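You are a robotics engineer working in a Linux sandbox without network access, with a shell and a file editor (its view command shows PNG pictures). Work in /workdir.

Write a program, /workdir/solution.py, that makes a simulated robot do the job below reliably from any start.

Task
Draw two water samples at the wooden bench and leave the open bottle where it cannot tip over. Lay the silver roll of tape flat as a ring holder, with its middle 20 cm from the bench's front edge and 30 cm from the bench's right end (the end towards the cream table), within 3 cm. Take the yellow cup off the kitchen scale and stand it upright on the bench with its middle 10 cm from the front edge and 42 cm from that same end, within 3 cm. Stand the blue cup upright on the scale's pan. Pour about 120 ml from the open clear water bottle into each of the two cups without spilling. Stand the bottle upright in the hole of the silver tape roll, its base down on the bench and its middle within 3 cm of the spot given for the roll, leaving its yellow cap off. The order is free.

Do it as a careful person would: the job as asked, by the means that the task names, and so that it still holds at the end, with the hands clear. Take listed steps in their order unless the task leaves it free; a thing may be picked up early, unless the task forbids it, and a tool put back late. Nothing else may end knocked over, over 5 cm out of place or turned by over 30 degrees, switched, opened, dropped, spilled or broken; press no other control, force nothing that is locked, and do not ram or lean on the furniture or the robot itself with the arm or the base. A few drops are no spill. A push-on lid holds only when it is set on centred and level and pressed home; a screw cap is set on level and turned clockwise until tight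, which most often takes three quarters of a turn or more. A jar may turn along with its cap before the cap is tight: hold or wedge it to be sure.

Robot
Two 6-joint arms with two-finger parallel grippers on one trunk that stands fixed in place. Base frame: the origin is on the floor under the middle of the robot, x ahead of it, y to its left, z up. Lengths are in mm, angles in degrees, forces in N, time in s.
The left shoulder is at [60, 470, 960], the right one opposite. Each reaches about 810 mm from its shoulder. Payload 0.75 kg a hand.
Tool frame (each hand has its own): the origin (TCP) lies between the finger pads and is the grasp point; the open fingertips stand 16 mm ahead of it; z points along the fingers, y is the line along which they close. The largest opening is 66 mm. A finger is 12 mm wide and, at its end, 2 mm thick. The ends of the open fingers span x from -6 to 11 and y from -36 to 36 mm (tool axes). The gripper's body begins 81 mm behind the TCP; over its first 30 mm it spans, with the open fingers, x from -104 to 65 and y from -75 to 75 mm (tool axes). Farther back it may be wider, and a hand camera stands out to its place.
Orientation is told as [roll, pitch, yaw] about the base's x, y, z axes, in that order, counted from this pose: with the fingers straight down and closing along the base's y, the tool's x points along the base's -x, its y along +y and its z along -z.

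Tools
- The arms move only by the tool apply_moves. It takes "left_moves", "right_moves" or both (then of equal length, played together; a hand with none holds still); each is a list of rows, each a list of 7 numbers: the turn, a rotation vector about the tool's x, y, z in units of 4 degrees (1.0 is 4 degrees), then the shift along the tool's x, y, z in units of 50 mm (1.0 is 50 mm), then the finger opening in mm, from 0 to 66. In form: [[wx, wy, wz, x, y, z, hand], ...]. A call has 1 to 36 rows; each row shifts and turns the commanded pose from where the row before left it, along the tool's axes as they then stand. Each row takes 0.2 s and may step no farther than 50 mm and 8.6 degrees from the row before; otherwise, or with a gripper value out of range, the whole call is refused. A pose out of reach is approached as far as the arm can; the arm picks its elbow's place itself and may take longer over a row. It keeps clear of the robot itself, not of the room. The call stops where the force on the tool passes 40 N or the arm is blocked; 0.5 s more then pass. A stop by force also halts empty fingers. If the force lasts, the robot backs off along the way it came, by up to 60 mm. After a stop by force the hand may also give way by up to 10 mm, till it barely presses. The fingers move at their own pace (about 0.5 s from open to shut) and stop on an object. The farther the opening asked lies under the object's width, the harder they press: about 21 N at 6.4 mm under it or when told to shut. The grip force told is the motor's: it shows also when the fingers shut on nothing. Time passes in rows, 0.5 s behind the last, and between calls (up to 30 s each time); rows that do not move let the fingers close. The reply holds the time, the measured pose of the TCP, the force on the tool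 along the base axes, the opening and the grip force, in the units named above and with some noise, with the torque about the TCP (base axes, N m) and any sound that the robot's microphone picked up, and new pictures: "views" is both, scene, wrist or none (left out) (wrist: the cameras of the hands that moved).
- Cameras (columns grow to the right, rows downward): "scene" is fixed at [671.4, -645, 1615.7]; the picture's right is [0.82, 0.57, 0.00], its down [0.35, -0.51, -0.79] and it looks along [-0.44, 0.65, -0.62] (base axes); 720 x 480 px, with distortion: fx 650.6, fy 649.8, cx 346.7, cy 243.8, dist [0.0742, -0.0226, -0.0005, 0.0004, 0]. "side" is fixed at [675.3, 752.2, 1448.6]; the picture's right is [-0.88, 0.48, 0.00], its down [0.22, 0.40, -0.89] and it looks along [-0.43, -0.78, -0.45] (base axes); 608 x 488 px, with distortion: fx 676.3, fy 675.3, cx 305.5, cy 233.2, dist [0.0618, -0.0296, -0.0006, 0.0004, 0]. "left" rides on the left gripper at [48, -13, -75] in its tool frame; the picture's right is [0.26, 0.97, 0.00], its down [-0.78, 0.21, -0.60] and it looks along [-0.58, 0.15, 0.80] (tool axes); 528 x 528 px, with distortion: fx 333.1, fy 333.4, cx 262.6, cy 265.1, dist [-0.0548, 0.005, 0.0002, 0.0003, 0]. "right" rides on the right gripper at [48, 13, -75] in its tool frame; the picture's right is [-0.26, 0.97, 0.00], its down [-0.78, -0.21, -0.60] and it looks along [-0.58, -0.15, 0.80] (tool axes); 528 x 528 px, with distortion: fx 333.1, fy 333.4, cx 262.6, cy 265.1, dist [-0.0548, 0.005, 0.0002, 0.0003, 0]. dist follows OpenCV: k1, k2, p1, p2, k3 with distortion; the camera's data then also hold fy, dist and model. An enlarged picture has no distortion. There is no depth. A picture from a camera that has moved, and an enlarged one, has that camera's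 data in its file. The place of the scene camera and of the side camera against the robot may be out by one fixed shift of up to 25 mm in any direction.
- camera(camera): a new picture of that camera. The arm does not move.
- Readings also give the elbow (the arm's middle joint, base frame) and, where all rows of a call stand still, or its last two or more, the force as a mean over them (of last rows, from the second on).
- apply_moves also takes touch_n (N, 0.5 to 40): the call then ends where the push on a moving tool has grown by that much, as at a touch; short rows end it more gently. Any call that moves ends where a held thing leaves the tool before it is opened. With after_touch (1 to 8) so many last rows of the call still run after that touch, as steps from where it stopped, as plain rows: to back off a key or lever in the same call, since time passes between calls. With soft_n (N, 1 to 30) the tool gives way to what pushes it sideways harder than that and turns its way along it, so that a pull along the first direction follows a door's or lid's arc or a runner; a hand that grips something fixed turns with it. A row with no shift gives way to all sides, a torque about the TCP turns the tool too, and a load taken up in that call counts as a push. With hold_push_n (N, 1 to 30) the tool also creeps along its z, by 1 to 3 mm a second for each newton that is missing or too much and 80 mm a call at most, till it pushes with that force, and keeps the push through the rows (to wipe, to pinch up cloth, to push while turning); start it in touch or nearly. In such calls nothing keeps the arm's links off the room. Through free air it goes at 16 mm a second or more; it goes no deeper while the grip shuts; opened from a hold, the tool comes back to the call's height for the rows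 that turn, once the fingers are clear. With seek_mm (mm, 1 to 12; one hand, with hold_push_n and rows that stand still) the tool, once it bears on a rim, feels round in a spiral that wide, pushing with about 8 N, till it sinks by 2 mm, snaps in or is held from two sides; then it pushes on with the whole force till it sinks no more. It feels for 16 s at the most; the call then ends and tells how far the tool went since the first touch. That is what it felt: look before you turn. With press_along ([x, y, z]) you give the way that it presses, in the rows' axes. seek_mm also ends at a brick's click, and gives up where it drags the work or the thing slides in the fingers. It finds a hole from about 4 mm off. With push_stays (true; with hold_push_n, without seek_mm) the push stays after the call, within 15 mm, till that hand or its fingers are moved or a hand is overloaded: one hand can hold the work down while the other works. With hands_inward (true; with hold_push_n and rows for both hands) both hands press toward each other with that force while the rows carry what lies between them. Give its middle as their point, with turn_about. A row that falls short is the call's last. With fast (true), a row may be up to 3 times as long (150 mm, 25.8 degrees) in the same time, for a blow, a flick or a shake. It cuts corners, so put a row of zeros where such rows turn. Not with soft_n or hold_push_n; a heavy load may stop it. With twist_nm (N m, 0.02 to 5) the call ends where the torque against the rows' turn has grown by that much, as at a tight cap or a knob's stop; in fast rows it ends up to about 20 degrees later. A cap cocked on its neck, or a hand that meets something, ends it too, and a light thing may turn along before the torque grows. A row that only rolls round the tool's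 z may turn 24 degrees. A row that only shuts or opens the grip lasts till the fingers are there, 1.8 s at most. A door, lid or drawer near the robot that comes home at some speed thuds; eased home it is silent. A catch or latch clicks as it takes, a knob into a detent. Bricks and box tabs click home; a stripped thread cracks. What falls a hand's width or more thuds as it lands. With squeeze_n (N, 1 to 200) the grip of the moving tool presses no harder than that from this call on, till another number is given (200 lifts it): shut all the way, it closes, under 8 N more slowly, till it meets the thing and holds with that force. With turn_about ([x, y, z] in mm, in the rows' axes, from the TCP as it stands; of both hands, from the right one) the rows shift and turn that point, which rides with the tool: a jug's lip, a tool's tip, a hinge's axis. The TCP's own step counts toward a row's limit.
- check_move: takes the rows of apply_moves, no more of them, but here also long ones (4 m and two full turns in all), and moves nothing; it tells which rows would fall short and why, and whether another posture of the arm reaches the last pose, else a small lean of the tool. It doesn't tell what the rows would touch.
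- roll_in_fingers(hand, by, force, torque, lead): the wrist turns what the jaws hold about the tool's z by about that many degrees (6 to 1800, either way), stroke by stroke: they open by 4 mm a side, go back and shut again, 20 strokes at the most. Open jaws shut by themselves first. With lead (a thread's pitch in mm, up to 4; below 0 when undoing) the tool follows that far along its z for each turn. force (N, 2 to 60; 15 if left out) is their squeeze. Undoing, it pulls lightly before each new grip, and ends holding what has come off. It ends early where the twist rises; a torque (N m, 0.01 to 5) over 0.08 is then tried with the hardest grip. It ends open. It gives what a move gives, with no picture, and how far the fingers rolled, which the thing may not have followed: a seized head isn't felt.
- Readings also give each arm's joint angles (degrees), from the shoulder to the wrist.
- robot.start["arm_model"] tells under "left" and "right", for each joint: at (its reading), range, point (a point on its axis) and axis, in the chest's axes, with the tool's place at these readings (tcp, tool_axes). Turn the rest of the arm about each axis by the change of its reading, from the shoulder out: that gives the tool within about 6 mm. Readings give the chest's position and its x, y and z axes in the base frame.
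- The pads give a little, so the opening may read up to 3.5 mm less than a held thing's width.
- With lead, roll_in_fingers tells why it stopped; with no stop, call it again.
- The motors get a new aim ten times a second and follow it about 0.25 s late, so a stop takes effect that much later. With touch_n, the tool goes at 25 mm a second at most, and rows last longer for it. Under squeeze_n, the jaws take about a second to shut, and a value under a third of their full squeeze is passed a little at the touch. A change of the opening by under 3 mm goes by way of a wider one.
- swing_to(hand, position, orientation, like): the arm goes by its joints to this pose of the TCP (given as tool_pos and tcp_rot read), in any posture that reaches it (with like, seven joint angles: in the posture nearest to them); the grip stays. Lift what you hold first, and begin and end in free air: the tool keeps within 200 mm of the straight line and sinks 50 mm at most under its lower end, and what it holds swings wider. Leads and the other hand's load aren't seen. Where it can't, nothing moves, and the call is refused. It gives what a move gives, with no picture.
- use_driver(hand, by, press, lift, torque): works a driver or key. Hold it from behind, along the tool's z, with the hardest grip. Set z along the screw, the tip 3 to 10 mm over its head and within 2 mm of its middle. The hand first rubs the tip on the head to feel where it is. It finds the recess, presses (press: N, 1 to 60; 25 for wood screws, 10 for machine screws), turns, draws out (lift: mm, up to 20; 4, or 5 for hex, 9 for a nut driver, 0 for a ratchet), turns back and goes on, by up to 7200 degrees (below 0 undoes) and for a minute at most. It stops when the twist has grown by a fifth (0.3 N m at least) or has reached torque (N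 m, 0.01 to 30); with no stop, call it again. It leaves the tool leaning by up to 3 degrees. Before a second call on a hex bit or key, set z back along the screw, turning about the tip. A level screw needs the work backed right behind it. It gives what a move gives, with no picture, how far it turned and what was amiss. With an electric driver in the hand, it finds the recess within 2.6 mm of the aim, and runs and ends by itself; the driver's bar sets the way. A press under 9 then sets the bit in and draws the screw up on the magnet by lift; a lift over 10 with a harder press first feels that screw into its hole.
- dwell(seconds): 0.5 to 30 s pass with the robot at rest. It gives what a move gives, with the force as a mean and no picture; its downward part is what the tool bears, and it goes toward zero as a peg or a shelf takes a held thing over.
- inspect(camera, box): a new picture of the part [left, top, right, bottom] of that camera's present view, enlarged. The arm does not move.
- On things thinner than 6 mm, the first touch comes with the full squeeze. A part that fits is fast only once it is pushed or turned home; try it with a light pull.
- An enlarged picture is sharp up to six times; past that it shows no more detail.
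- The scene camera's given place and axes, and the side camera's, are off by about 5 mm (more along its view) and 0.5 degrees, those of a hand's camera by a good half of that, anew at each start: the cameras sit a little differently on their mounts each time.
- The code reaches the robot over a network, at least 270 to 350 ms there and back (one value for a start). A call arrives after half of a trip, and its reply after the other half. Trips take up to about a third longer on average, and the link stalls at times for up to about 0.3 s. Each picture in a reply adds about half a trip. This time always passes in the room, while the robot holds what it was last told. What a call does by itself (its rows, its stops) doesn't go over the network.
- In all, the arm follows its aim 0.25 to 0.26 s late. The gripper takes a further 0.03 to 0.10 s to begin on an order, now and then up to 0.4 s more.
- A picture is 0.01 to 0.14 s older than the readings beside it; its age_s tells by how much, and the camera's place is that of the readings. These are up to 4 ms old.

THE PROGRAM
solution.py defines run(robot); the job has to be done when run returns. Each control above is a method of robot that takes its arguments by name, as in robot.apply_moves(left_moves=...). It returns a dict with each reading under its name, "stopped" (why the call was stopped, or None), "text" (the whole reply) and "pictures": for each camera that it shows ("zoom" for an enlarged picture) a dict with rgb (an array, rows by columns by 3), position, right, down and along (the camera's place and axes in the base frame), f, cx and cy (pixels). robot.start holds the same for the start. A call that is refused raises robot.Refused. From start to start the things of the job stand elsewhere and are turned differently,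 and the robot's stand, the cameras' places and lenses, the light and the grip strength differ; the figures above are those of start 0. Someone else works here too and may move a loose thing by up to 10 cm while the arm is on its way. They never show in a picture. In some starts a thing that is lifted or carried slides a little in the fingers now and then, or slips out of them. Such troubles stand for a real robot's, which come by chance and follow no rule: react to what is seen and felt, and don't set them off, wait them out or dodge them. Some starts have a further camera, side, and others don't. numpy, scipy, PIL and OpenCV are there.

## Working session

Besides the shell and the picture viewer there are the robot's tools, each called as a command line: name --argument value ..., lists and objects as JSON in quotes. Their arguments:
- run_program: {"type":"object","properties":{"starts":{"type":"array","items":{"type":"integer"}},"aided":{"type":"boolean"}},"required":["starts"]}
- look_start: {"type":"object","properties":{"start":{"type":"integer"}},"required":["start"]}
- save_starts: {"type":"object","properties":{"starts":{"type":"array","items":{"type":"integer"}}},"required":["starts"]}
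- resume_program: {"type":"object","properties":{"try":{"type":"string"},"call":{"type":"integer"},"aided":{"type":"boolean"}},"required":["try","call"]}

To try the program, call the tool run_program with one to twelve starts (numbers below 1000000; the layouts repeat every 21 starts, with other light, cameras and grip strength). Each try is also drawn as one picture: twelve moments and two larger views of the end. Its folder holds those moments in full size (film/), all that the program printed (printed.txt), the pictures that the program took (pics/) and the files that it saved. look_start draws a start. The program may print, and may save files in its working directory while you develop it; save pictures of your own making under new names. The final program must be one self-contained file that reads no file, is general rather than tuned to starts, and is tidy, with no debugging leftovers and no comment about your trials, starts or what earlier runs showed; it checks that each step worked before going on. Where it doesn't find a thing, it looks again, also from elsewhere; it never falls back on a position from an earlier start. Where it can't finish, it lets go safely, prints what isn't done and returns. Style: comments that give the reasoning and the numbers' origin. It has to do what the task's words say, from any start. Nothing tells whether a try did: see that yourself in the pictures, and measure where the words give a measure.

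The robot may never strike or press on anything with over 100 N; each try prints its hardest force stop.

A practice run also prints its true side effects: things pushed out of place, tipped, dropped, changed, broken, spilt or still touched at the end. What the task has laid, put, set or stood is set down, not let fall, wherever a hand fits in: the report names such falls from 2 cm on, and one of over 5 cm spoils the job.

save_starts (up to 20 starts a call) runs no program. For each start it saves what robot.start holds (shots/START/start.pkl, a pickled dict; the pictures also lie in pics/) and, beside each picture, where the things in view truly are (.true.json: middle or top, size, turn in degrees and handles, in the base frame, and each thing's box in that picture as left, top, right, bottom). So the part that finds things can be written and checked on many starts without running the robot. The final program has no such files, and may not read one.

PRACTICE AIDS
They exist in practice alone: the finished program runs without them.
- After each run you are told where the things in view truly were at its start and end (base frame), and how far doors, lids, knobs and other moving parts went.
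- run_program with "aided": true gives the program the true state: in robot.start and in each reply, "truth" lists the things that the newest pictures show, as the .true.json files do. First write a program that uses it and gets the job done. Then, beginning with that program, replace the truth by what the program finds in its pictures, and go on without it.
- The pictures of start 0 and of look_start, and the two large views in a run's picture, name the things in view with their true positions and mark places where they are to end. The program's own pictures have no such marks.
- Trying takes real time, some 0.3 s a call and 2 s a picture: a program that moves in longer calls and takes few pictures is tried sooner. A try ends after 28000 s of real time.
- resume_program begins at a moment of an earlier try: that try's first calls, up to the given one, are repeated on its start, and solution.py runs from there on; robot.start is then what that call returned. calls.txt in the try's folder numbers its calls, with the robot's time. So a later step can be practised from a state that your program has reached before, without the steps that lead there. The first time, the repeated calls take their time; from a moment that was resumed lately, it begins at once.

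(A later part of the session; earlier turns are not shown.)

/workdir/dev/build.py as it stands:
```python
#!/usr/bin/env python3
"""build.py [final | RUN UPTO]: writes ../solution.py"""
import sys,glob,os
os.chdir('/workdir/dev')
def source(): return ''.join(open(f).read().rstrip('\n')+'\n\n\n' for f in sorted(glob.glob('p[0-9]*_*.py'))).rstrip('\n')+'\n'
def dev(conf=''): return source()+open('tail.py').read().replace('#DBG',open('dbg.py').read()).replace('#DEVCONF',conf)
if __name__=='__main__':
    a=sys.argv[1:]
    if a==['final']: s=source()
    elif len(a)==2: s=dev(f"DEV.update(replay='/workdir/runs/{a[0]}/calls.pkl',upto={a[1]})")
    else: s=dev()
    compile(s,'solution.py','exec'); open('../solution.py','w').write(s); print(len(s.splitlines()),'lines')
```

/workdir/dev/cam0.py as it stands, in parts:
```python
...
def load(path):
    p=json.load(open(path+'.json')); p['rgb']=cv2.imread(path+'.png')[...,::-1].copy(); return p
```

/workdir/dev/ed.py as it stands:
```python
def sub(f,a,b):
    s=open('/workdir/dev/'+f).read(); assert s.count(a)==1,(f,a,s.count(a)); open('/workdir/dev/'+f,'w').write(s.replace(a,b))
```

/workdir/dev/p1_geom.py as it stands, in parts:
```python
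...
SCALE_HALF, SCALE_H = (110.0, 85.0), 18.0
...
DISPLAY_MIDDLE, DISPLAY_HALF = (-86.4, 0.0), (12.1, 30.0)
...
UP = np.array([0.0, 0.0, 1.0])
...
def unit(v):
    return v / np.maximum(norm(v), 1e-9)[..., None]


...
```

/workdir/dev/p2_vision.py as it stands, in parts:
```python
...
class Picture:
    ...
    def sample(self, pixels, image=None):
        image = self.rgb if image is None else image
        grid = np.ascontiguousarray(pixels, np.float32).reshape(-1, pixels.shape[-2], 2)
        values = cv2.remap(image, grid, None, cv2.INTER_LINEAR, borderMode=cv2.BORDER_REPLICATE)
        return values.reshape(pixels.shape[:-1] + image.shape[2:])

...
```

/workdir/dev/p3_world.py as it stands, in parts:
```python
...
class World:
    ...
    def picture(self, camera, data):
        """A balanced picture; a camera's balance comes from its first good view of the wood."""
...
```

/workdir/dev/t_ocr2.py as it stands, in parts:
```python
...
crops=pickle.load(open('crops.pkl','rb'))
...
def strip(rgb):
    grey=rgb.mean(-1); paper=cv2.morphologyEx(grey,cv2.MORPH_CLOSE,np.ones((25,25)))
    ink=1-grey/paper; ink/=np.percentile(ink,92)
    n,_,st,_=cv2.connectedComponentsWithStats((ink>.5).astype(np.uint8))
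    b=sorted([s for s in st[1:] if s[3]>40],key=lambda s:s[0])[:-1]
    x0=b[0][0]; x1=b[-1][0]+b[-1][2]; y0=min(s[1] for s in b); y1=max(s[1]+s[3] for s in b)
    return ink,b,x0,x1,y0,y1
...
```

```bash
cd /workdir; cat dev/t_lag2.py; cat dev/t_ocr.py dev/t_ocr2.py; ls runs/009_start0 runs/009_start0/film
```

```text
exec(open('t_lag.py').read().split("if __name__")[0])
np.set_printoptions(precision=3)
from scipy.optimize import least_squares
D=[]
for run in sys.argv[1:]:
    for o in lagdata(run):
        o['load']=0 if o['op']>62 or 30<o['op']<52 else (.25 if 15<o['op']<25 else (.35 if o['op']>52 else .1)); o['run']=run; D.append(o)
for s in (2,4,5):
    st=pickle.load(open(f'/workdir/shots/{s}/start.pkl','rb')); lk={h:Linkage(st,h) for h in HANDS}; q={h:np.array(st[h+'_joint angles'])[Linkage.JOINTS] for h in HANDS}
    for r in pickle.load(open(f'/workdir/runs/005_start{s}/log.pkl','rb')):
        h=r['hand']
        if h in HANDS:
            qr=lk[h].inverse(read_pose(r,h),0); D.append(dict(h=h,qr=qr,qc=lk[h].inverse(r['cmd'],0),dq=qr-q[h],load=0,lk=lk[h],run=f'p{s}',n=0)); q[h]=qr
def tau(o):
    (p,R),pts,ax=o['lk'].forward(o['qr']); t=np.zeros(6)
    for m,x,k in((.8,pts[2],2),(.7,pts[3],3),(.8,p-R[:,2]*110,6),(o['load'],p,6)):
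        t[:k]+=(np.cross(x-pts,-9.81e-3*m*UP)*ax).sum(1)[:k]
    return t
T=np.array([tau(o) for o in D]); Y=np.array([o['qc']-o['qr'] for o in D]); DQ=np.array([o['dq'] for o in D])
for j in range(6):
    m=abs(DQ[:,j])>.55; s=np.sign(DQ[m,j]); t=T[m,j]; A=np.c_[-t,s*abs(t),s]
    r=least_squares(lambda x:np.r_[A@x-Y[m,j],.02*x],np.zeros(3),loss='cauchy',f_scale=.15); e=A@r.x-Y[m,j]
    print(j,m.sum(),'sag,drag,stick',r.x,'tau',t.min().round(1),t.max().round(1),'mad',np.median(abs(e)).round(2),'p90',np.percentile(abs(e),90).round(2))
    if j in(1,2) and len(sys.argv)<3: print('   ',' '.join(f"{t_:.1f}:{y:.1f}" for t_,y in sorted(zip(t[s<0],Y[m,j][s<0]))),'\n   ',' '.join(f"{t_:.1f}:{y:.1f}" for t_,y in sorted(zip(t[s>0],Y[m,j][s>0]))))
import build,pickle
s=build.dev("DEV.update(replay='/workdir/runs/009_start0/calls.pkl',upto=10**6,draw=False)")
g={}; exec(compile(s,'src','exec'),g); globals().update(g)
crops=[]
def grab(e,pic,camera,point,radius):
    if camera!='left': return
    w=e.world; st=(w.state.copy(),w.cov.copy()); r=w.fit([pic],['scale'])
    x,y=np.meshgrid(np.linspace(12,-12,96),np.linspace(30,-30,240),indexing='ij')
    p,R=w.pose('scale'); pts=p+np.stack([x+DISPLAY_MIDDLE[0],y,0*x+SCALE_H],-1)@R.T
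    crops.append(pic.sample(pic.project(w.pose('left'),pts))); w.state,w.cov=st
g['spy'](Eyes,'zoom',grab)
import os; os.makedirs('rp/x',exist_ok=True); g['run'](None,'rp/x')
pickle.dump(crops,open('crops.pkl','wb')); print(len(crops))
im=np.vstack([np.hstack(crops[i:i+6]) for i in range(6,30,6)]); cv2.imwrite('m.png',im[...,::-1].clip(0,255).astype(np.uint8))
import pickle,numpy as np,cv2
crops=pickle.load(open('crops.pkl','rb'))
vals=[45]*10+[46,48,59,63,77,78,93,97,115,118,137,141,158,163,182,186,201,204,220,224]
def strip(rgb):
    grey=rgb.mean(-1); paper=cv2.morphologyEx(grey,cv2.MORPH_CLOSE,np.ones((25,25)))
    ink=1-grey/paper; ink/=np.percentile(ink,92)
    n,_,st,_=cv2.connectedComponentsWithStats((ink>.5).astype(np.uint8))
    b=sorted([s for s in st[1:] if s[3]>40],key=lambda s:s[0])[:-1]
    x0=b[0][0]; x1=b[-1][0]+b[-1][2]; y0=min(s[1] for s in b); y1=max(s[1]+s[3] for s in b)
    return ink,b,x0,x1,y0,y1
G={d:[] for d in range(10)}
for c,v in zip(crops,vals):
    ink,b,x0,x1,y0,y1=strip(c); h=y1-y0
    if v in(45,115,141,224,77): print(v,len(b),h,(x1-x0)/h,[(s[2]) for s in b])
    for d,s in zip(str(v),b):
        cx=s[0]+s[2]/2; cell=cv2.getRectSubPix(np.float32(ink),(int(.8*h),int(h)),(cx-.5,(y0+y1)/2-.5))
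        G[int(d)].append(cv2.resize(cell,(8,10),interpolation=cv2.INTER_AREA))
T=[np.mean(G[d],0) for d in range(10)]
for r in range(10): print(' '.join(''.join('.+#'[int(np.clip(round(v*2),0,2))] for v in t[r]) for t in T))
runs/009_start0:
calls.pkl
calls.txt
film
film.png
log.txt
ov
pics
printed.txt
solution.py

runs/009_start0/film:
00_0s.png
01_19s.png
02_44s.png
03_55s.png
04_70s.png
05_81s.png
06_127s.png
07_144s.png
08_172s.png
09_193s.png
10_229s.png
11_243s.png
```

```bash
cd /workdir; cut -c1-190 runs/009_start0/log.txt | grep -v "fit \[left\] seen" | head -120
```

```text
  0     0s >> survey
  0     0s   fit [right] seen fingers  
  0     0s   search yellow 0.49 [496.  90. 918.]
  0     0s   fit [scene,side] seen yellow yellow=[496.9 109.  918. ] 
  0     0s   search scale 0.51 [500.9 107.  900. ]
  0     0s   fit [scene,side] seen scale scale=[498.7 106.  900. ] 
  0     0s   search blue 0.65 [334.  78. 900.]
  0     0s   fit [scene,side] seen blue blue=[339.2  74.5 900. ] 
  0     0s   search tape 0.68 [ 394. -174.  900.]
  0     0s   fit [scene,side] seen tape tape=[ 397.1 -173.6  900. ] 
  2    14s   swing right [ 330. -330. 1190.]y45d88 err[ 0.7 -0.9  3.7] 0.7deg q[ 27.  -7.  73.   1. 112. -18.]
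  3    14s   fit [right] seen tape,yellow  
  3    14s   search bottle 0.36 [544. -36. 900.]
  3    14s   fit [right] seen bottle bottle=[541.7 -38.8 900. ] 
  5    21s   swing left [ 340.  270. 1190.]y-45d88 err[0.2 0.6 3.7] 0.7deg q[ 35.   2.  63.   0. 114.  -9.]
  8    27s   swing right [ 360. -380. 1190.]y-120d88 err[ 0.4 -0.3  3.6] 0.6deg q[ 18.  -2.  69.  -3. 116. 138.]
  9    27s   fit [right] seen   
  9    27s   search bench 0.29 [ 294. -452.  900.]
  9    27s   fit [right] seen bench bench=[ 298.2 -450.4  900. ] 
  9    27s >> shift tape right
  9    27s   plan_pinch -> [-1,88,42.72,21.17]
 10    39s   move right [ 427. -196. 1009.]y43d88 err[ 2.4 -0.5  1.6] 1.1deg q[37. 19. 76. -1. 85. -4.]
 11    39s   fit [right] seen bottle  
 11    39s   search tape 0.49 [ 401.4 -159.   900. ]
 11    39s   fit [right] seen tape tape=[ 402.1 -156.6  900. ] 
 12    43s   move right [ 435. -191.  974.]y43d88 err[-3.6  0.4 -3.4] 0.6deg q[37. 20. 78. -1. 80. -6.]
 13    44s   move right [ 435. -191.  974.]y43d88 err[0.1 0.1 3.9] 0.4deg q[37. 20. 80. -1. 80. -6.]
 14    46s   move right [ 435. -191.  974.]y43d88 err[0.7 0.  4.1] 0.4deg q[37. 20. 80. -1. 80. -6.]
 15    48s   move right [ 435. -191.  934.]y43d88 err[-0.  -1.  -7.8] 0.7deg q[37. 21. 84. -1. 74. -5.]
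 16    50s   move right [ 435. -191.  934.]y43d88 err[ 0.1 -0.4 -0.3] 0.7deg q[37. 21. 85. -1. 72. -5.]
 17    52s   grip right 0 -> 17.6
 18    54s   move right [ 435. -191.  950.]y34d88 err[ 3.5  0.4 11.6] 1.3deg q[37. 21. 84. -1. 75. -5.]
 19    56s   move right [ 435. -191.  950.]y34d88 err[-0.5  0.6  2.9] 0.9deg q[37. 21. 82. -1. 76. -5.]
 20    57s   move right [ 435. -191.  950.]y34d88 err[-1.6 -0.   2.9] 0.4deg q[37. 21. 82. -1. 75. -5.]
 23    57s   fit [right,scene,side] seen tape,yellow,blue,bottle,scale,bench  tape@[ 1.3 47.  34.3] foot[ 399.7 -156.5  913.4] lean0.7
 23    57s   check_hold -> True
 23    57s   route -> [[ 432. -191.  951.]y38d88,[ 476. -189.  951.]y19d88,[ 520. -188.  951.]y1d88,[ 520. -188.  951.]y1d88]
 24    64s   move right [ 520. -188.  951.]y1d88 err[ 0.3 -0.3 -8.5] 1.6deg q[32. 36. 56. -2. 86. 11.]
 27    64s   fit [right,scene,side] seen tape,yellow,blue,bottle,scale,bench  tape@[ 0.6 46.3 35.2] foot[ 503.2 -144.3  925.5] lean1.8
 27    64s   check_hold -> True
 28    69s   move right [ 519. -187.  951.]y15d88 err[-0.8 -0.8  1. ] 0.3deg q[32. 38. 53. -2. 88. 11.]
 28    69s >> lower right tape [ 502.8 -144.1  900. ]
 29    71s   move right [ 519. -187.  933.]y15d88 err[-2.1 -0.6 -4.5] 0.4deg q[32. 38. 56. -2. 85. 11.]
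 30    73s   move right [ 521. -187.  933.]y13d88 err[-0.1 -0.2 -1.5] 0.0deg q[32. 38. 56. -2. 84. 11.]
 31    74s   move right [ 521. -187.  933.]y12d88 err[-0.1 -0.2 -1.4] 0.1deg q[32. 38. 57. -2. 84. 11.]
 31    74s >> release right tape
 32    78s   grip right 48.0 -> 48.5
 33    80s   move right [ 521. -187. 1009.]y12d87 err[0.3 0.1 4.2] 0.3deg q[32. 39. 41. -2. 99. 11.]
 34    83s   grip right 66.0 -> 66.0
 35    83s   fit [right] seen   
 35    83s   search tape 0.57 [ 505.3 -144.2  900. ]
 35    83s   fit [right] seen tape tape=[ 503.4 -144.1  900. ] 
 35    83s >> grasp_bottle
 36   110s   move right [ 414. -253. 1161.]y10d88 err[-9.1  1.5 13.2] 1.7deg q[ 32.  17.  50.  -2. 114.  11.]
 38   116s   swing right [ 444.  -81. 1206.]y26d4 err[19.6  3.9  9.5] 1.9deg q[ 56.   3.  97.  83. -29. -80.]
 39   119s   move right [ 444.  -81. 1027.]y26d4 err[-17.9  -4.3  -7.7] 1.7deg q[ 56.  12. 117.  44. -44. -32.]
 40   119s   fit [right] seen   
 40   119s   search bottle 0.60 [542.5 -32.4 900. ]
 40   119s   fit [right] seen bottle bottle=[540.9 -33.5 900. ] 
 41   124s   move right [ 507.  -50. 1002.]y26d4 err[ 6.7 -0.8 -1.1] 0.7deg q[ 51.  27. 102.  38. -40. -29.]
 42   124s   fit [right] seen   
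 42   124s   search bottle 0.45 [540.8 -33.6 900. ]
 42   124s   fit [right] seen bottle bottle=[542.3 -32.7 900. ] 
 43   127s   move right [ 508.  -49. 1002.]y26d4 err[-0.1  0.9  2.4] 0.3deg q[ 51.  27. 100.  40. -39. -30.]
 44   129s   move right [ 508.  -49. 1002.]y26d4 err[-1.5  1.5  2.2] 0.3deg q[ 51.  27. 100.  39. -40. -30.]
 45   130s   move right [ 508.  -49. 1002.]y26d4 err[2.2 0.1 0.5] 0.2deg q[ 51.  27. 101.  38. -40. -29.]
 46   132s   move right [ 520.  -44. 1002.]y26d4 err[-1.9 -1.  -3. ] 0.4deg q[ 51.  28.  98.  40. -39. -31.]
 47   134s   move right [ 520.  -44. 1002.]y26d4 err[ 1.5 -0.6  0.3] 0.5deg q[ 50.  29.  98.  39. -38. -31.]
 48   136s   move right [ 520.  -44. 1002.]y26d4 err[ 1.  -1.8  1.1] 0.5deg q[ 50.  29.  98.  40. -38. -31.]
 49   137s   move right [ 520.  -44. 1002.]y26d4 err[-1.7  0.1  1. ] 0.6deg q[ 50.  29.  98.  38. -39. -30.]
 50   140s   move right [ 542.  -33. 1002.]y26d4 err[ 0.1 -0.1 -1.4] 0.2deg q[ 49.  32.  92.  40. -36. -32.]
 51   142s   grip right 0 -> 59.3
 52   144s   move right [ 541.  -34. 1020.]y26d4 err[15.6  0.5  3.1] 1.1deg q[ 49.  32.  91.  42. -34. -35.]
 53   146s   move right [ 541.  -34. 1020.]y26d4 err[15.6  0.3  2.8] 1.5deg q[ 49.  32.  91.  43. -34. -36.]
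 54   148s   move right [ 541.  -34. 1020.]y26d4 err[8.5 1.7 1.9] 1.3deg q[ 49.  31.  91.  42. -33. -36.]
 57   148s   fit [right,scene,side] seen tape,yellow,blue,bottle,scale,bench  bottle@[100.5  -1.8  15.8] foot[545.5 -31.7 908.3] lean1.2
 57   148s   check_hold -> True
 57   148s >> pour yellow
 57   148s >> watch [[403.7  90.9 919. ],[403.3 150.9 919. ],[427.9  91.  919. ],[427.5 151.  919. ],[ 500.   122.  1042.5],[ 500.   122.  1042.5]] [[ 578.   67. 1041.]y59d5,[ 589.   61. 103
 58   155s   move left [ 426.  153. 1100.]y-42d85 err[3.7 0.5 0.1] 0.4deg q[ 40.  24.  50.   1. 103.   1.]
 59   155s   search yellow 0.45 [501.8 120.8 918. ]
 59   155s   route -> [[ 543.  -34. 1041.]y26d5,[ 562.   16. 1041.]y43d5,[ 581.   66. 1041.]y59d5,[ 581.   66. 1041.]y59d5]
 60   161s   move right [ 581.   66. 1041.]y59d5 err[-20.2   0.7  -2.8] 2.3deg q[ 42.  46.  54. -70. -19.  67.]
 64   161s   fit [left,right,scene,side] seen tape,yellow,blue,bottle,scale,bench  bottle@[100.1  -1.   16.5] foot[583.5  72.4 957.7] lean2.1
 64   161s   check_hold -> True
 65   172s   move right [ 600.   53. 1021.]y55d2 err[-0.9 -6.6  1.2] 0.7deg q[ 40.  50.  54. -53. -18. -11.]
 69   172s   fit [left,right,scene,side] seen tape,yellow,blue,bottle,scale,bench  bottle@[101.6  -0.6  13.8] foot[680.7   8.9 975.6] lean61.0
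 69   172s   check_hold -> True
 70   178s   move right [ 602.   54. 1022.]y56d2 err[3.6 3.8 1.4] 0.6deg q[ 40.  51.  54. -53. -19. -11.]
 71   180s   move right [ 602.   54. 1022.]y56d2 err[3.2 3.4 1.5] 0.5deg q[ 40.  51.  54. -53. -19. -12.]
 72   181s   move right [ 602.   54. 1022.]y56d2 err[2.3 5.  1.4] 0.3deg q[ 40.  51.  54. -53. -20. -12.]
 73   183s   move right [ 602.   54. 1022.]y56d2 err[3.2 5.7 1. ] 0.3deg q[ 40.  51.  54. -52. -20. -12.]
 74   185s   move right [ 603.   53. 1023.]y55d2 err[1.3 9.3 0.8] 1.1deg q[ 40.  51.  54. -54. -20. -14.]
 78   189s   move right [ 605.   52. 1024.]y55d2 err[1.6 3.3 0.6] 0.5deg q[ 40.  51.  54. -53. -20. -18.]
 82   193s   move right [ 606.   51. 1025.]y55d1 err[1.1 0.2 0.8] 0.4deg q[ 40.  51.  53. -52. -20. -23.]
 86   196s   move right [ 607.   51. 1026.]y55d1 err[-0.7 -0.9  0.7] 0.3deg q[ 40.  51.  53. -51. -20. -25.]
 90   200s   move right [ 607.   50. 1028.]y55d1 err[-0.1 -1.6  0.3] 0.6deg q[ 40.  51.  53. -52. -20. -27.]
 94   203s   move right [ 607.   50. 1032.]y55d1 err[ 0.9  2.8 -0.1] 0.5deg q[ 40.  51.  53. -53. -20. -28.]
 98   206s   move right [ 607.   50. 1033.]y55d1 err[ 3.9  2.8 -0.1] 0.6deg q[ 40.  51.  53. -51. -19. -30.]
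102   210s   move right [ 608.   50. 1035.]y55d1 err[ 1.4  3.7 -0.1] 0.7deg q[ 40.  51.  53. -52. -19. -30.]
106   213s   move right [ 608.   50. 1037.]y55d1 err[-0.4  1.1  0.5] 0.3deg q[ 40.  50.  53. -53. -19. -30.]
110   217s   move right [ 608.   50. 1039.]y55d1 err[-1.  -2.8  0.6] 0.3deg q[ 40.  50.  52. -52. -19. -32.]
114   220s   move right [ 608.   50. 1040.]y55d1 err[-0.9 -5.1  0.6] 0.8deg q[ 40.  50.  52. -52. -19. -34.]
118   223s   move right [ 608.   50. 1042.]y55d0 err[-1.4 -4.6  0.3] 0.7deg q[ 40.  50.  52. -52. -19. -35.]
122   226s   move right [ 608.   50. 1044.]y55d0 err[-1.5 -0.4 -0.3] 0.3deg q[ 40.  50.  53. -54. -19. -34.]
126   229s   move right [ 608.   50. 1046.]y55d0 err[-0.1  0.3 -1.1] 0.4deg q[ 40.  50.  53. -54. -19. -34.]
130   233s   move right [ 608.   50. 1047.]y55d0 err[ 2.4 -0.8 -1.1] 0.4deg q[ 40.  50.  53. -53. -18. -37.]
134   242s   move right [ 584.   64. 1042.]y59d5 err[ 2.  -4.2 -0.4] 1.2deg q[ 41.  48.  53. -72. -19.  67.]
135   242s END cpu 53 tape[ 506.4 -147.3  900. ] yellow[504.7 118.3 918. ] blue[347.   88.3 900. ] bottle[593.7  64.4 937.3] scale[507.3 118.1 900. ] bench[ 304.5 -449.   900. ]
135   242s left mount [ 4.7  1.4 -0.6  0.   0.1 -0. ] off [ 0.8  0.1 -0.3 -1.4 -2.2 -2.9] give [ 0. -0. -0. -0. -0. -0.] base [-1.2  0.8  0.3  0.  -0.  -0. ]
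135   242s right mount [-1.5  3.7  0.6 -0.1  0.2  0.1] off [-0.5  0.5 -0.6  1.  -0.9 -0.7] give [ 0.  -0.2  0.3  0.1  0.9 -0. ] base [ 0.8 -0.8  2.2  0.1  0.1 -0. ]
```

View /workdir/runs/009_start0/film.png

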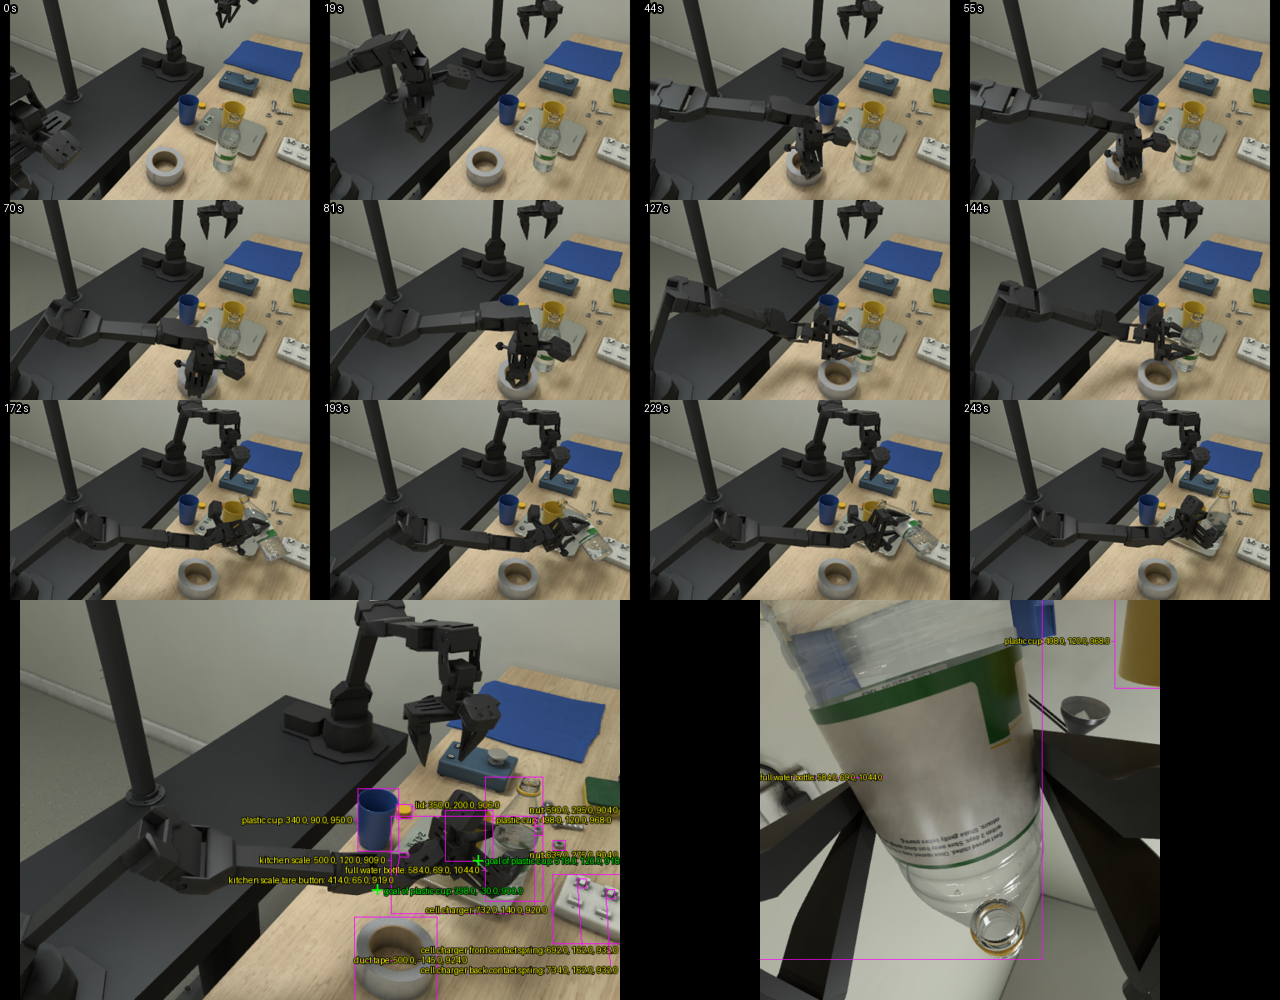

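```bash
cd /workdir; cat dev/t_lag.py; cat runs/009_start0/printed.txt | tail -20; ls runs/009_start0/ov | tail -30
```

```text
import sys,pickle
exec(open('p1_geom.py').read()+open('p2_vision.py').read()+open('p3_world.py').read())
np.set_printoptions(precision=1,suppress=True,linewidth=200)
def load_log(path):
    out=[]
    with open(path,'rb') as f:
        while True:
            try: out.append(pickle.load(f))
            except EOFError: return out
def lagdata(run):
    L=load_log(f'/workdir/runs/{run}/calls.pkl'); st=L[0][2]; lk={h:Linkage(st,h) for h in HANDS}; cmd={}; q={h:np.array(st[h+'_joint angles'])[Linkage.JOINTS] for h in HANDS}; out=[]
    for n,(name,kw,r) in enumerate(L):
        if not isinstance(r,dict) or 'time_s' not in r or 'right_tool_pos' not in r: continue
        h=None
        if name=='swing_to':
            last=kw['hand']; cmd[last]=(np.array(kw['position']),Rotation.from_euler('xyz',kw['orientation'],degrees=True).as_matrix()@FINGERS_DOWN); continue
        if name=='dwell' and n: h=last
        if name=='apply_moves':
            h='left' if 'left_moves' in kw else 'right'
            p,R=cmd[h]
            for row in kw[h+'_moves']: p=p+R@np.array(row[3:6])*50; R=R@turn(np.array(row[:3])*4)
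            cmd[h]=p,R; last=h
        if h:
            qr=np.array(r[h+'_joint angles'])[Linkage.JOINTS]; qr=lk[h].inverse(read_pose(r,h),qr[3]); qc=lk[h].inverse(cmd[h],qr[3])
            if qc is not None: out.append(dict(n=n,h=h,name=name,qc=qc,qr=qr,dq=qr-q[h],op=r[h+'_opening'],f=np.array(r[h+'_ft_force']),cmd=cmd[h],read=read_pose(r,h),lk=lk[h]))
            q[h]=qr
    return out
if __name__=='__main__':
    for o in lagdata(sys.argv[1]):
        if o['n']<76 or o['n']>125: print(o['n'],o['h'][0],'q',o['qr'][[1,2,4]].round(),'dq',o['dq'],'cmd-read',(o['qc']-o['qr']).round(1),round(o['op']))
040_right.jpg
042_right.jpg
055_scene.jpg
056_side.jpg
057_right.jpg
059_left.jpg
061_scene.jpg
062_side.jpg
063_left.jpg
064_right.jpg
066_scene.jpg
067_side.jpg
068_left.jpg
069_right.jpg
077_left.jpg
081_left.jpg
085_left.jpg
089_left.jpg
093_left.jpg
097_left.jpg
101_left.jpg
105_left.jpg
109_left.jpg
113_left.jpg
117_left.jpg
121_left.jpg
125_left.jpg
129_left.jpg
133_left.jpg
135_left.jpg
```

```bash
cd /workdir/dev; cat > t_ocr3.py <<'EOF'
import pickle,numpy as np,cv2
exec(open('t_ocr2.py').read().split('G={')[0])
for c,v in zip(crops,vals):
    ink,b,x0,x1,y0,y1=strip(c)
    print(v,'y',y0,y1,'cx',[s[0]+s[2]/2 for s in b])
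im=np.vstack([np.hstack([crops[i] for i in r]) for r in ((0,12,14),(18,21,29))]); cv2.imwrite('m.png',im[...,::-1].clip(0,255).astype(np.uint8))
EOF
python3 t_ocr3.py | awk 'NR>8'
```

```text
45 y 7 68 cx [np.float64(57.5), np.float64(106.5)]
45 y 7 68 cx [np.float64(57.5), np.float64(106.5)]
46 y 8 69 cx [np.float64(58.0), np.float64(105.5)]
48 y 8 69 cx [np.float64(58.0), np.float64(105.5)]
59 y 8 69 cx [np.float64(57.5), np.float64(105.0)]
63 y 8 69 cx [np.float64(57.5), np.float64(105.0)]
77 y 7 67 cx [np.float64(56.5), np.float64(105.5)]
78 y 7 68 cx [np.float64(57.0), np.float64(105.0)]
93 y 8 69 cx [np.float64(57.0), np.float64(104.5)]
97 y 8 69 cx [np.float64(57.0), np.float64(105.0)]
115 y 11 67 cx [np.float64(40.5), np.float64(85.5), np.float64(128.5)]
118 y 10 66 cx [np.float64(40.5), np.float64(85.5), np.float64(128.0)]
137 y 11 67 cx [np.float64(40.5), np.float64(83.5), np.float64(128.0)]
141 y 11 66 cx [np.float64(40.5), np.float64(84.5), np.float64(129.5)]
158 y 11 67 cx [np.float64(40.5), np.float64(84.0), np.float64(128.5)]
163 y 11 67 cx [np.float64(40.5), np.float64(84.0), np.float64(128.0)]
182 y 11 67 cx [np.float64(40.5), np.float64(84.0), np.float64(128.0)]
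186 y 11 67 cx [np.float64(40.5), np.float64(84.0), np.float64(128.5)]
201 y 11 67 cx [np.float64(39.0), np.float64(84.0), np.float64(129.5)]
204 y 11 67 cx [np.float64(39.0), np.float64(84.0), np.float64(128.5)]
220 y 11 67 cx [np.float64(38.5), np.float64(83.5), np.float64(128.0)]
224 y 11 66 cx [np.float64(38.5), np.float64(83.5), np.float64(128.5)]
```

View /workdir/dev/m.png

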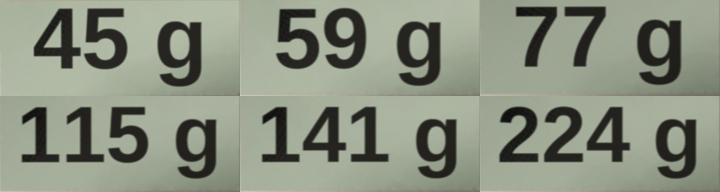

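```bash
cd /workdir/dev; cat > e1.py <<'EOF'
import sys; sys.path.insert(0,'/workdir/dev')
from ed import sub
open('p2_vision.py','a').write('''

# The display's digits 0 to 9, each in a cell 0.8 of its height wide, as averaged from pictures.
DIGITS = """
..###+.. ..+##... ..####+. ..####+. ....##+. .######. ..+###.. +######+ .+####+. ..###+..
.##++##. .####... .##++##. .##++##. ...+##+. .##++++. .+##+##. +++++##+ .##++##. .##++##.
.#+..##. +#.##... +#+..+#+ +++..+#+ ..+#+#+. .##..... .##..++. .....##. +#+..+#+ +#+..##.
+#+..+#+ ...##... .....##+ .....##. ..#++#+. .#++++.. +#+.+... ....+#.. .##..##. +#+..+#+
+#+..+#+ ...##... ....+#+. ...###+. .+#.+#+. +######. +#####+. ...+#+.. .+####+. +##..##+
+#+..+#+ ...##... ...###.. ...+##+. +#+.+#+. .++..##+ +##..##+ ...##... .##++##. .######+
+#+..+#+ ...##... ..##+... .....+#+ ##+++##+ .....+#+ +#+..+#+ ..+#+... +#+..+#+ ..++++#+
.##..##. ...##... .##+.... +#+..+#+ #######+ +++..+#+ .##..+#+ ..+#+... +#+..+#+ .++..##.
.+#++#+. .++##++. +##+++++ .##++##+ ....+#+. .##++##. .+#++##. ..##.... +##++##+ .##++#+.
..+##+.. +######+ +######+ .+####+. ....+#+. .+###+.. ..+###+. ..##.... .+####+. ..###+..
"""


def read_display(picture, eye, scale):
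    """The grams that the scale shows; None unless every digit is clear.

    The text is centred, so the number of digits fixes where each one stands: in units of their
    height they are 0.787 apart, and their middle is 0.152 up and 0.628 left of the display's.
    """
    def pattern(cells):
        return unit(cells - cells.mean(-1, keepdims=True))

    cells = DIGITS.split()
    digits = pattern(np.array([[".+#".index(c) for c in "".join(cells[d::10])] for d in range(10)]))
    shifts = np.array(list(itertools.product(np.arange(-1.2, 1.3, 0.3), repeat=2)))
    grid = np.stack(np.meshgrid(0.475 - np.arange(20) / 20, 0.375 - np.arange(16) / 20,
                                indexing="ij"), -1)
    for count, height in ((3, 14.1), (2, 15.3), (1, 15.3)):
        middles = np.array([(0.152, 0.628 + 0.787 * ((count - 1) / 2 - i)) for i in range(count)])
        flat = (DISPLAY_MIDDLE + shifts[:, None, None, None]
                + height * (middles[:, None, None] + grid))
        points = scale[0] + SCALE_H * UP + flat @ scale[1][:, :2].T
        grey = picture.sample(picture.project(eye, points)).mean(-1)
        ink = -grey.reshape(-1, count, 10, 2, 8, 2).mean((3, 5)).reshape(-1, count, 80)
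        match = pattern(ink) @ digits.T
        match = match[match.max(2).sum(1).argmax()]
        if match.max(1).min() > 0.85:
            return int("".join(map(str, match.argmax(1))))
    return None
''')
EOF
python3 e1.py; cat > t_ocr4.py <<'EOF'
import pickle
src=open('p1_geom.py').read()+open('p2_vision.py').read()
src=src.replace("        if match.max(1).min() > 0.85:","        LOG.append((count,match.max(1).min(),(np.sort(match,1)[:,-1]-np.sort(match,1)[:,-2]).min()))\n        if match.max(1).min() > 0.85:")
exec(src)
crops=pickle.load(open('crops.pkl','rb'))
vals=[45]*10+[46,48,59,63,77,78,93,97,115,118,137,141,158,163,182,186,201,204,220,224]
class P(Picture):
    def __init__(s,rgb): s.rgb=rgb
    def project(s,eye,p): return np.stack([(30-p[...,1])*239/60,(12-(p[...,0]+86.4))*95/24],-1)
rng=np.random.default_rng(0)
for blur,noise in((0,0),(2,5),(3,10),(4,10),(5,15)):
    good=[];bad=[];res=[]
    for c,v in zip(crops,vals):
        LOG=[]; im=cv2.GaussianBlur(c,(0,0),blur) if blur else c
        im=np.float32(im+cv2.GaussianBlur(rng.normal(0,noise*3,c.shape),(0,0),1))
        r=read_display(P(im),None,(np.r_[rng.uniform(-.6,.6,2),0],np.eye(3)))
        res.append('ok' if r==v else f'{v}->{r}')
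        for n,m,g in LOG: (good if n==len(str(v)) else bad).append((m,g))
    print(blur,noise,[r for r in res if r!='ok'],'good min',np.min(good,0).round(2),'bad max',np.max(bad,0).round(2))
EOF
python3 t_ocr4.py
```

```text
0 0 [] good min [0.91 0.17] bad max [0.23 0.05]
2 5 [] good min [0.91 0.17] bad max [0.21 0.05]
3 10 [] good min [0.89 0.17] bad max [0.2  0.07]
4 10 [] good min [0.86 0.14] bad max [0.22 0.07]
5 15 ['46->None', '48->None', '63->None', '78->None', '93->None', '97->None', '115->None', '118->None', '137->None', '141->None', '158->None', '163->None', '182->None', '186->None', '201->None', '204->None', '220->None', '224->None'] good min [0.8  0.12] bad max [0.82 0.6 ]
```

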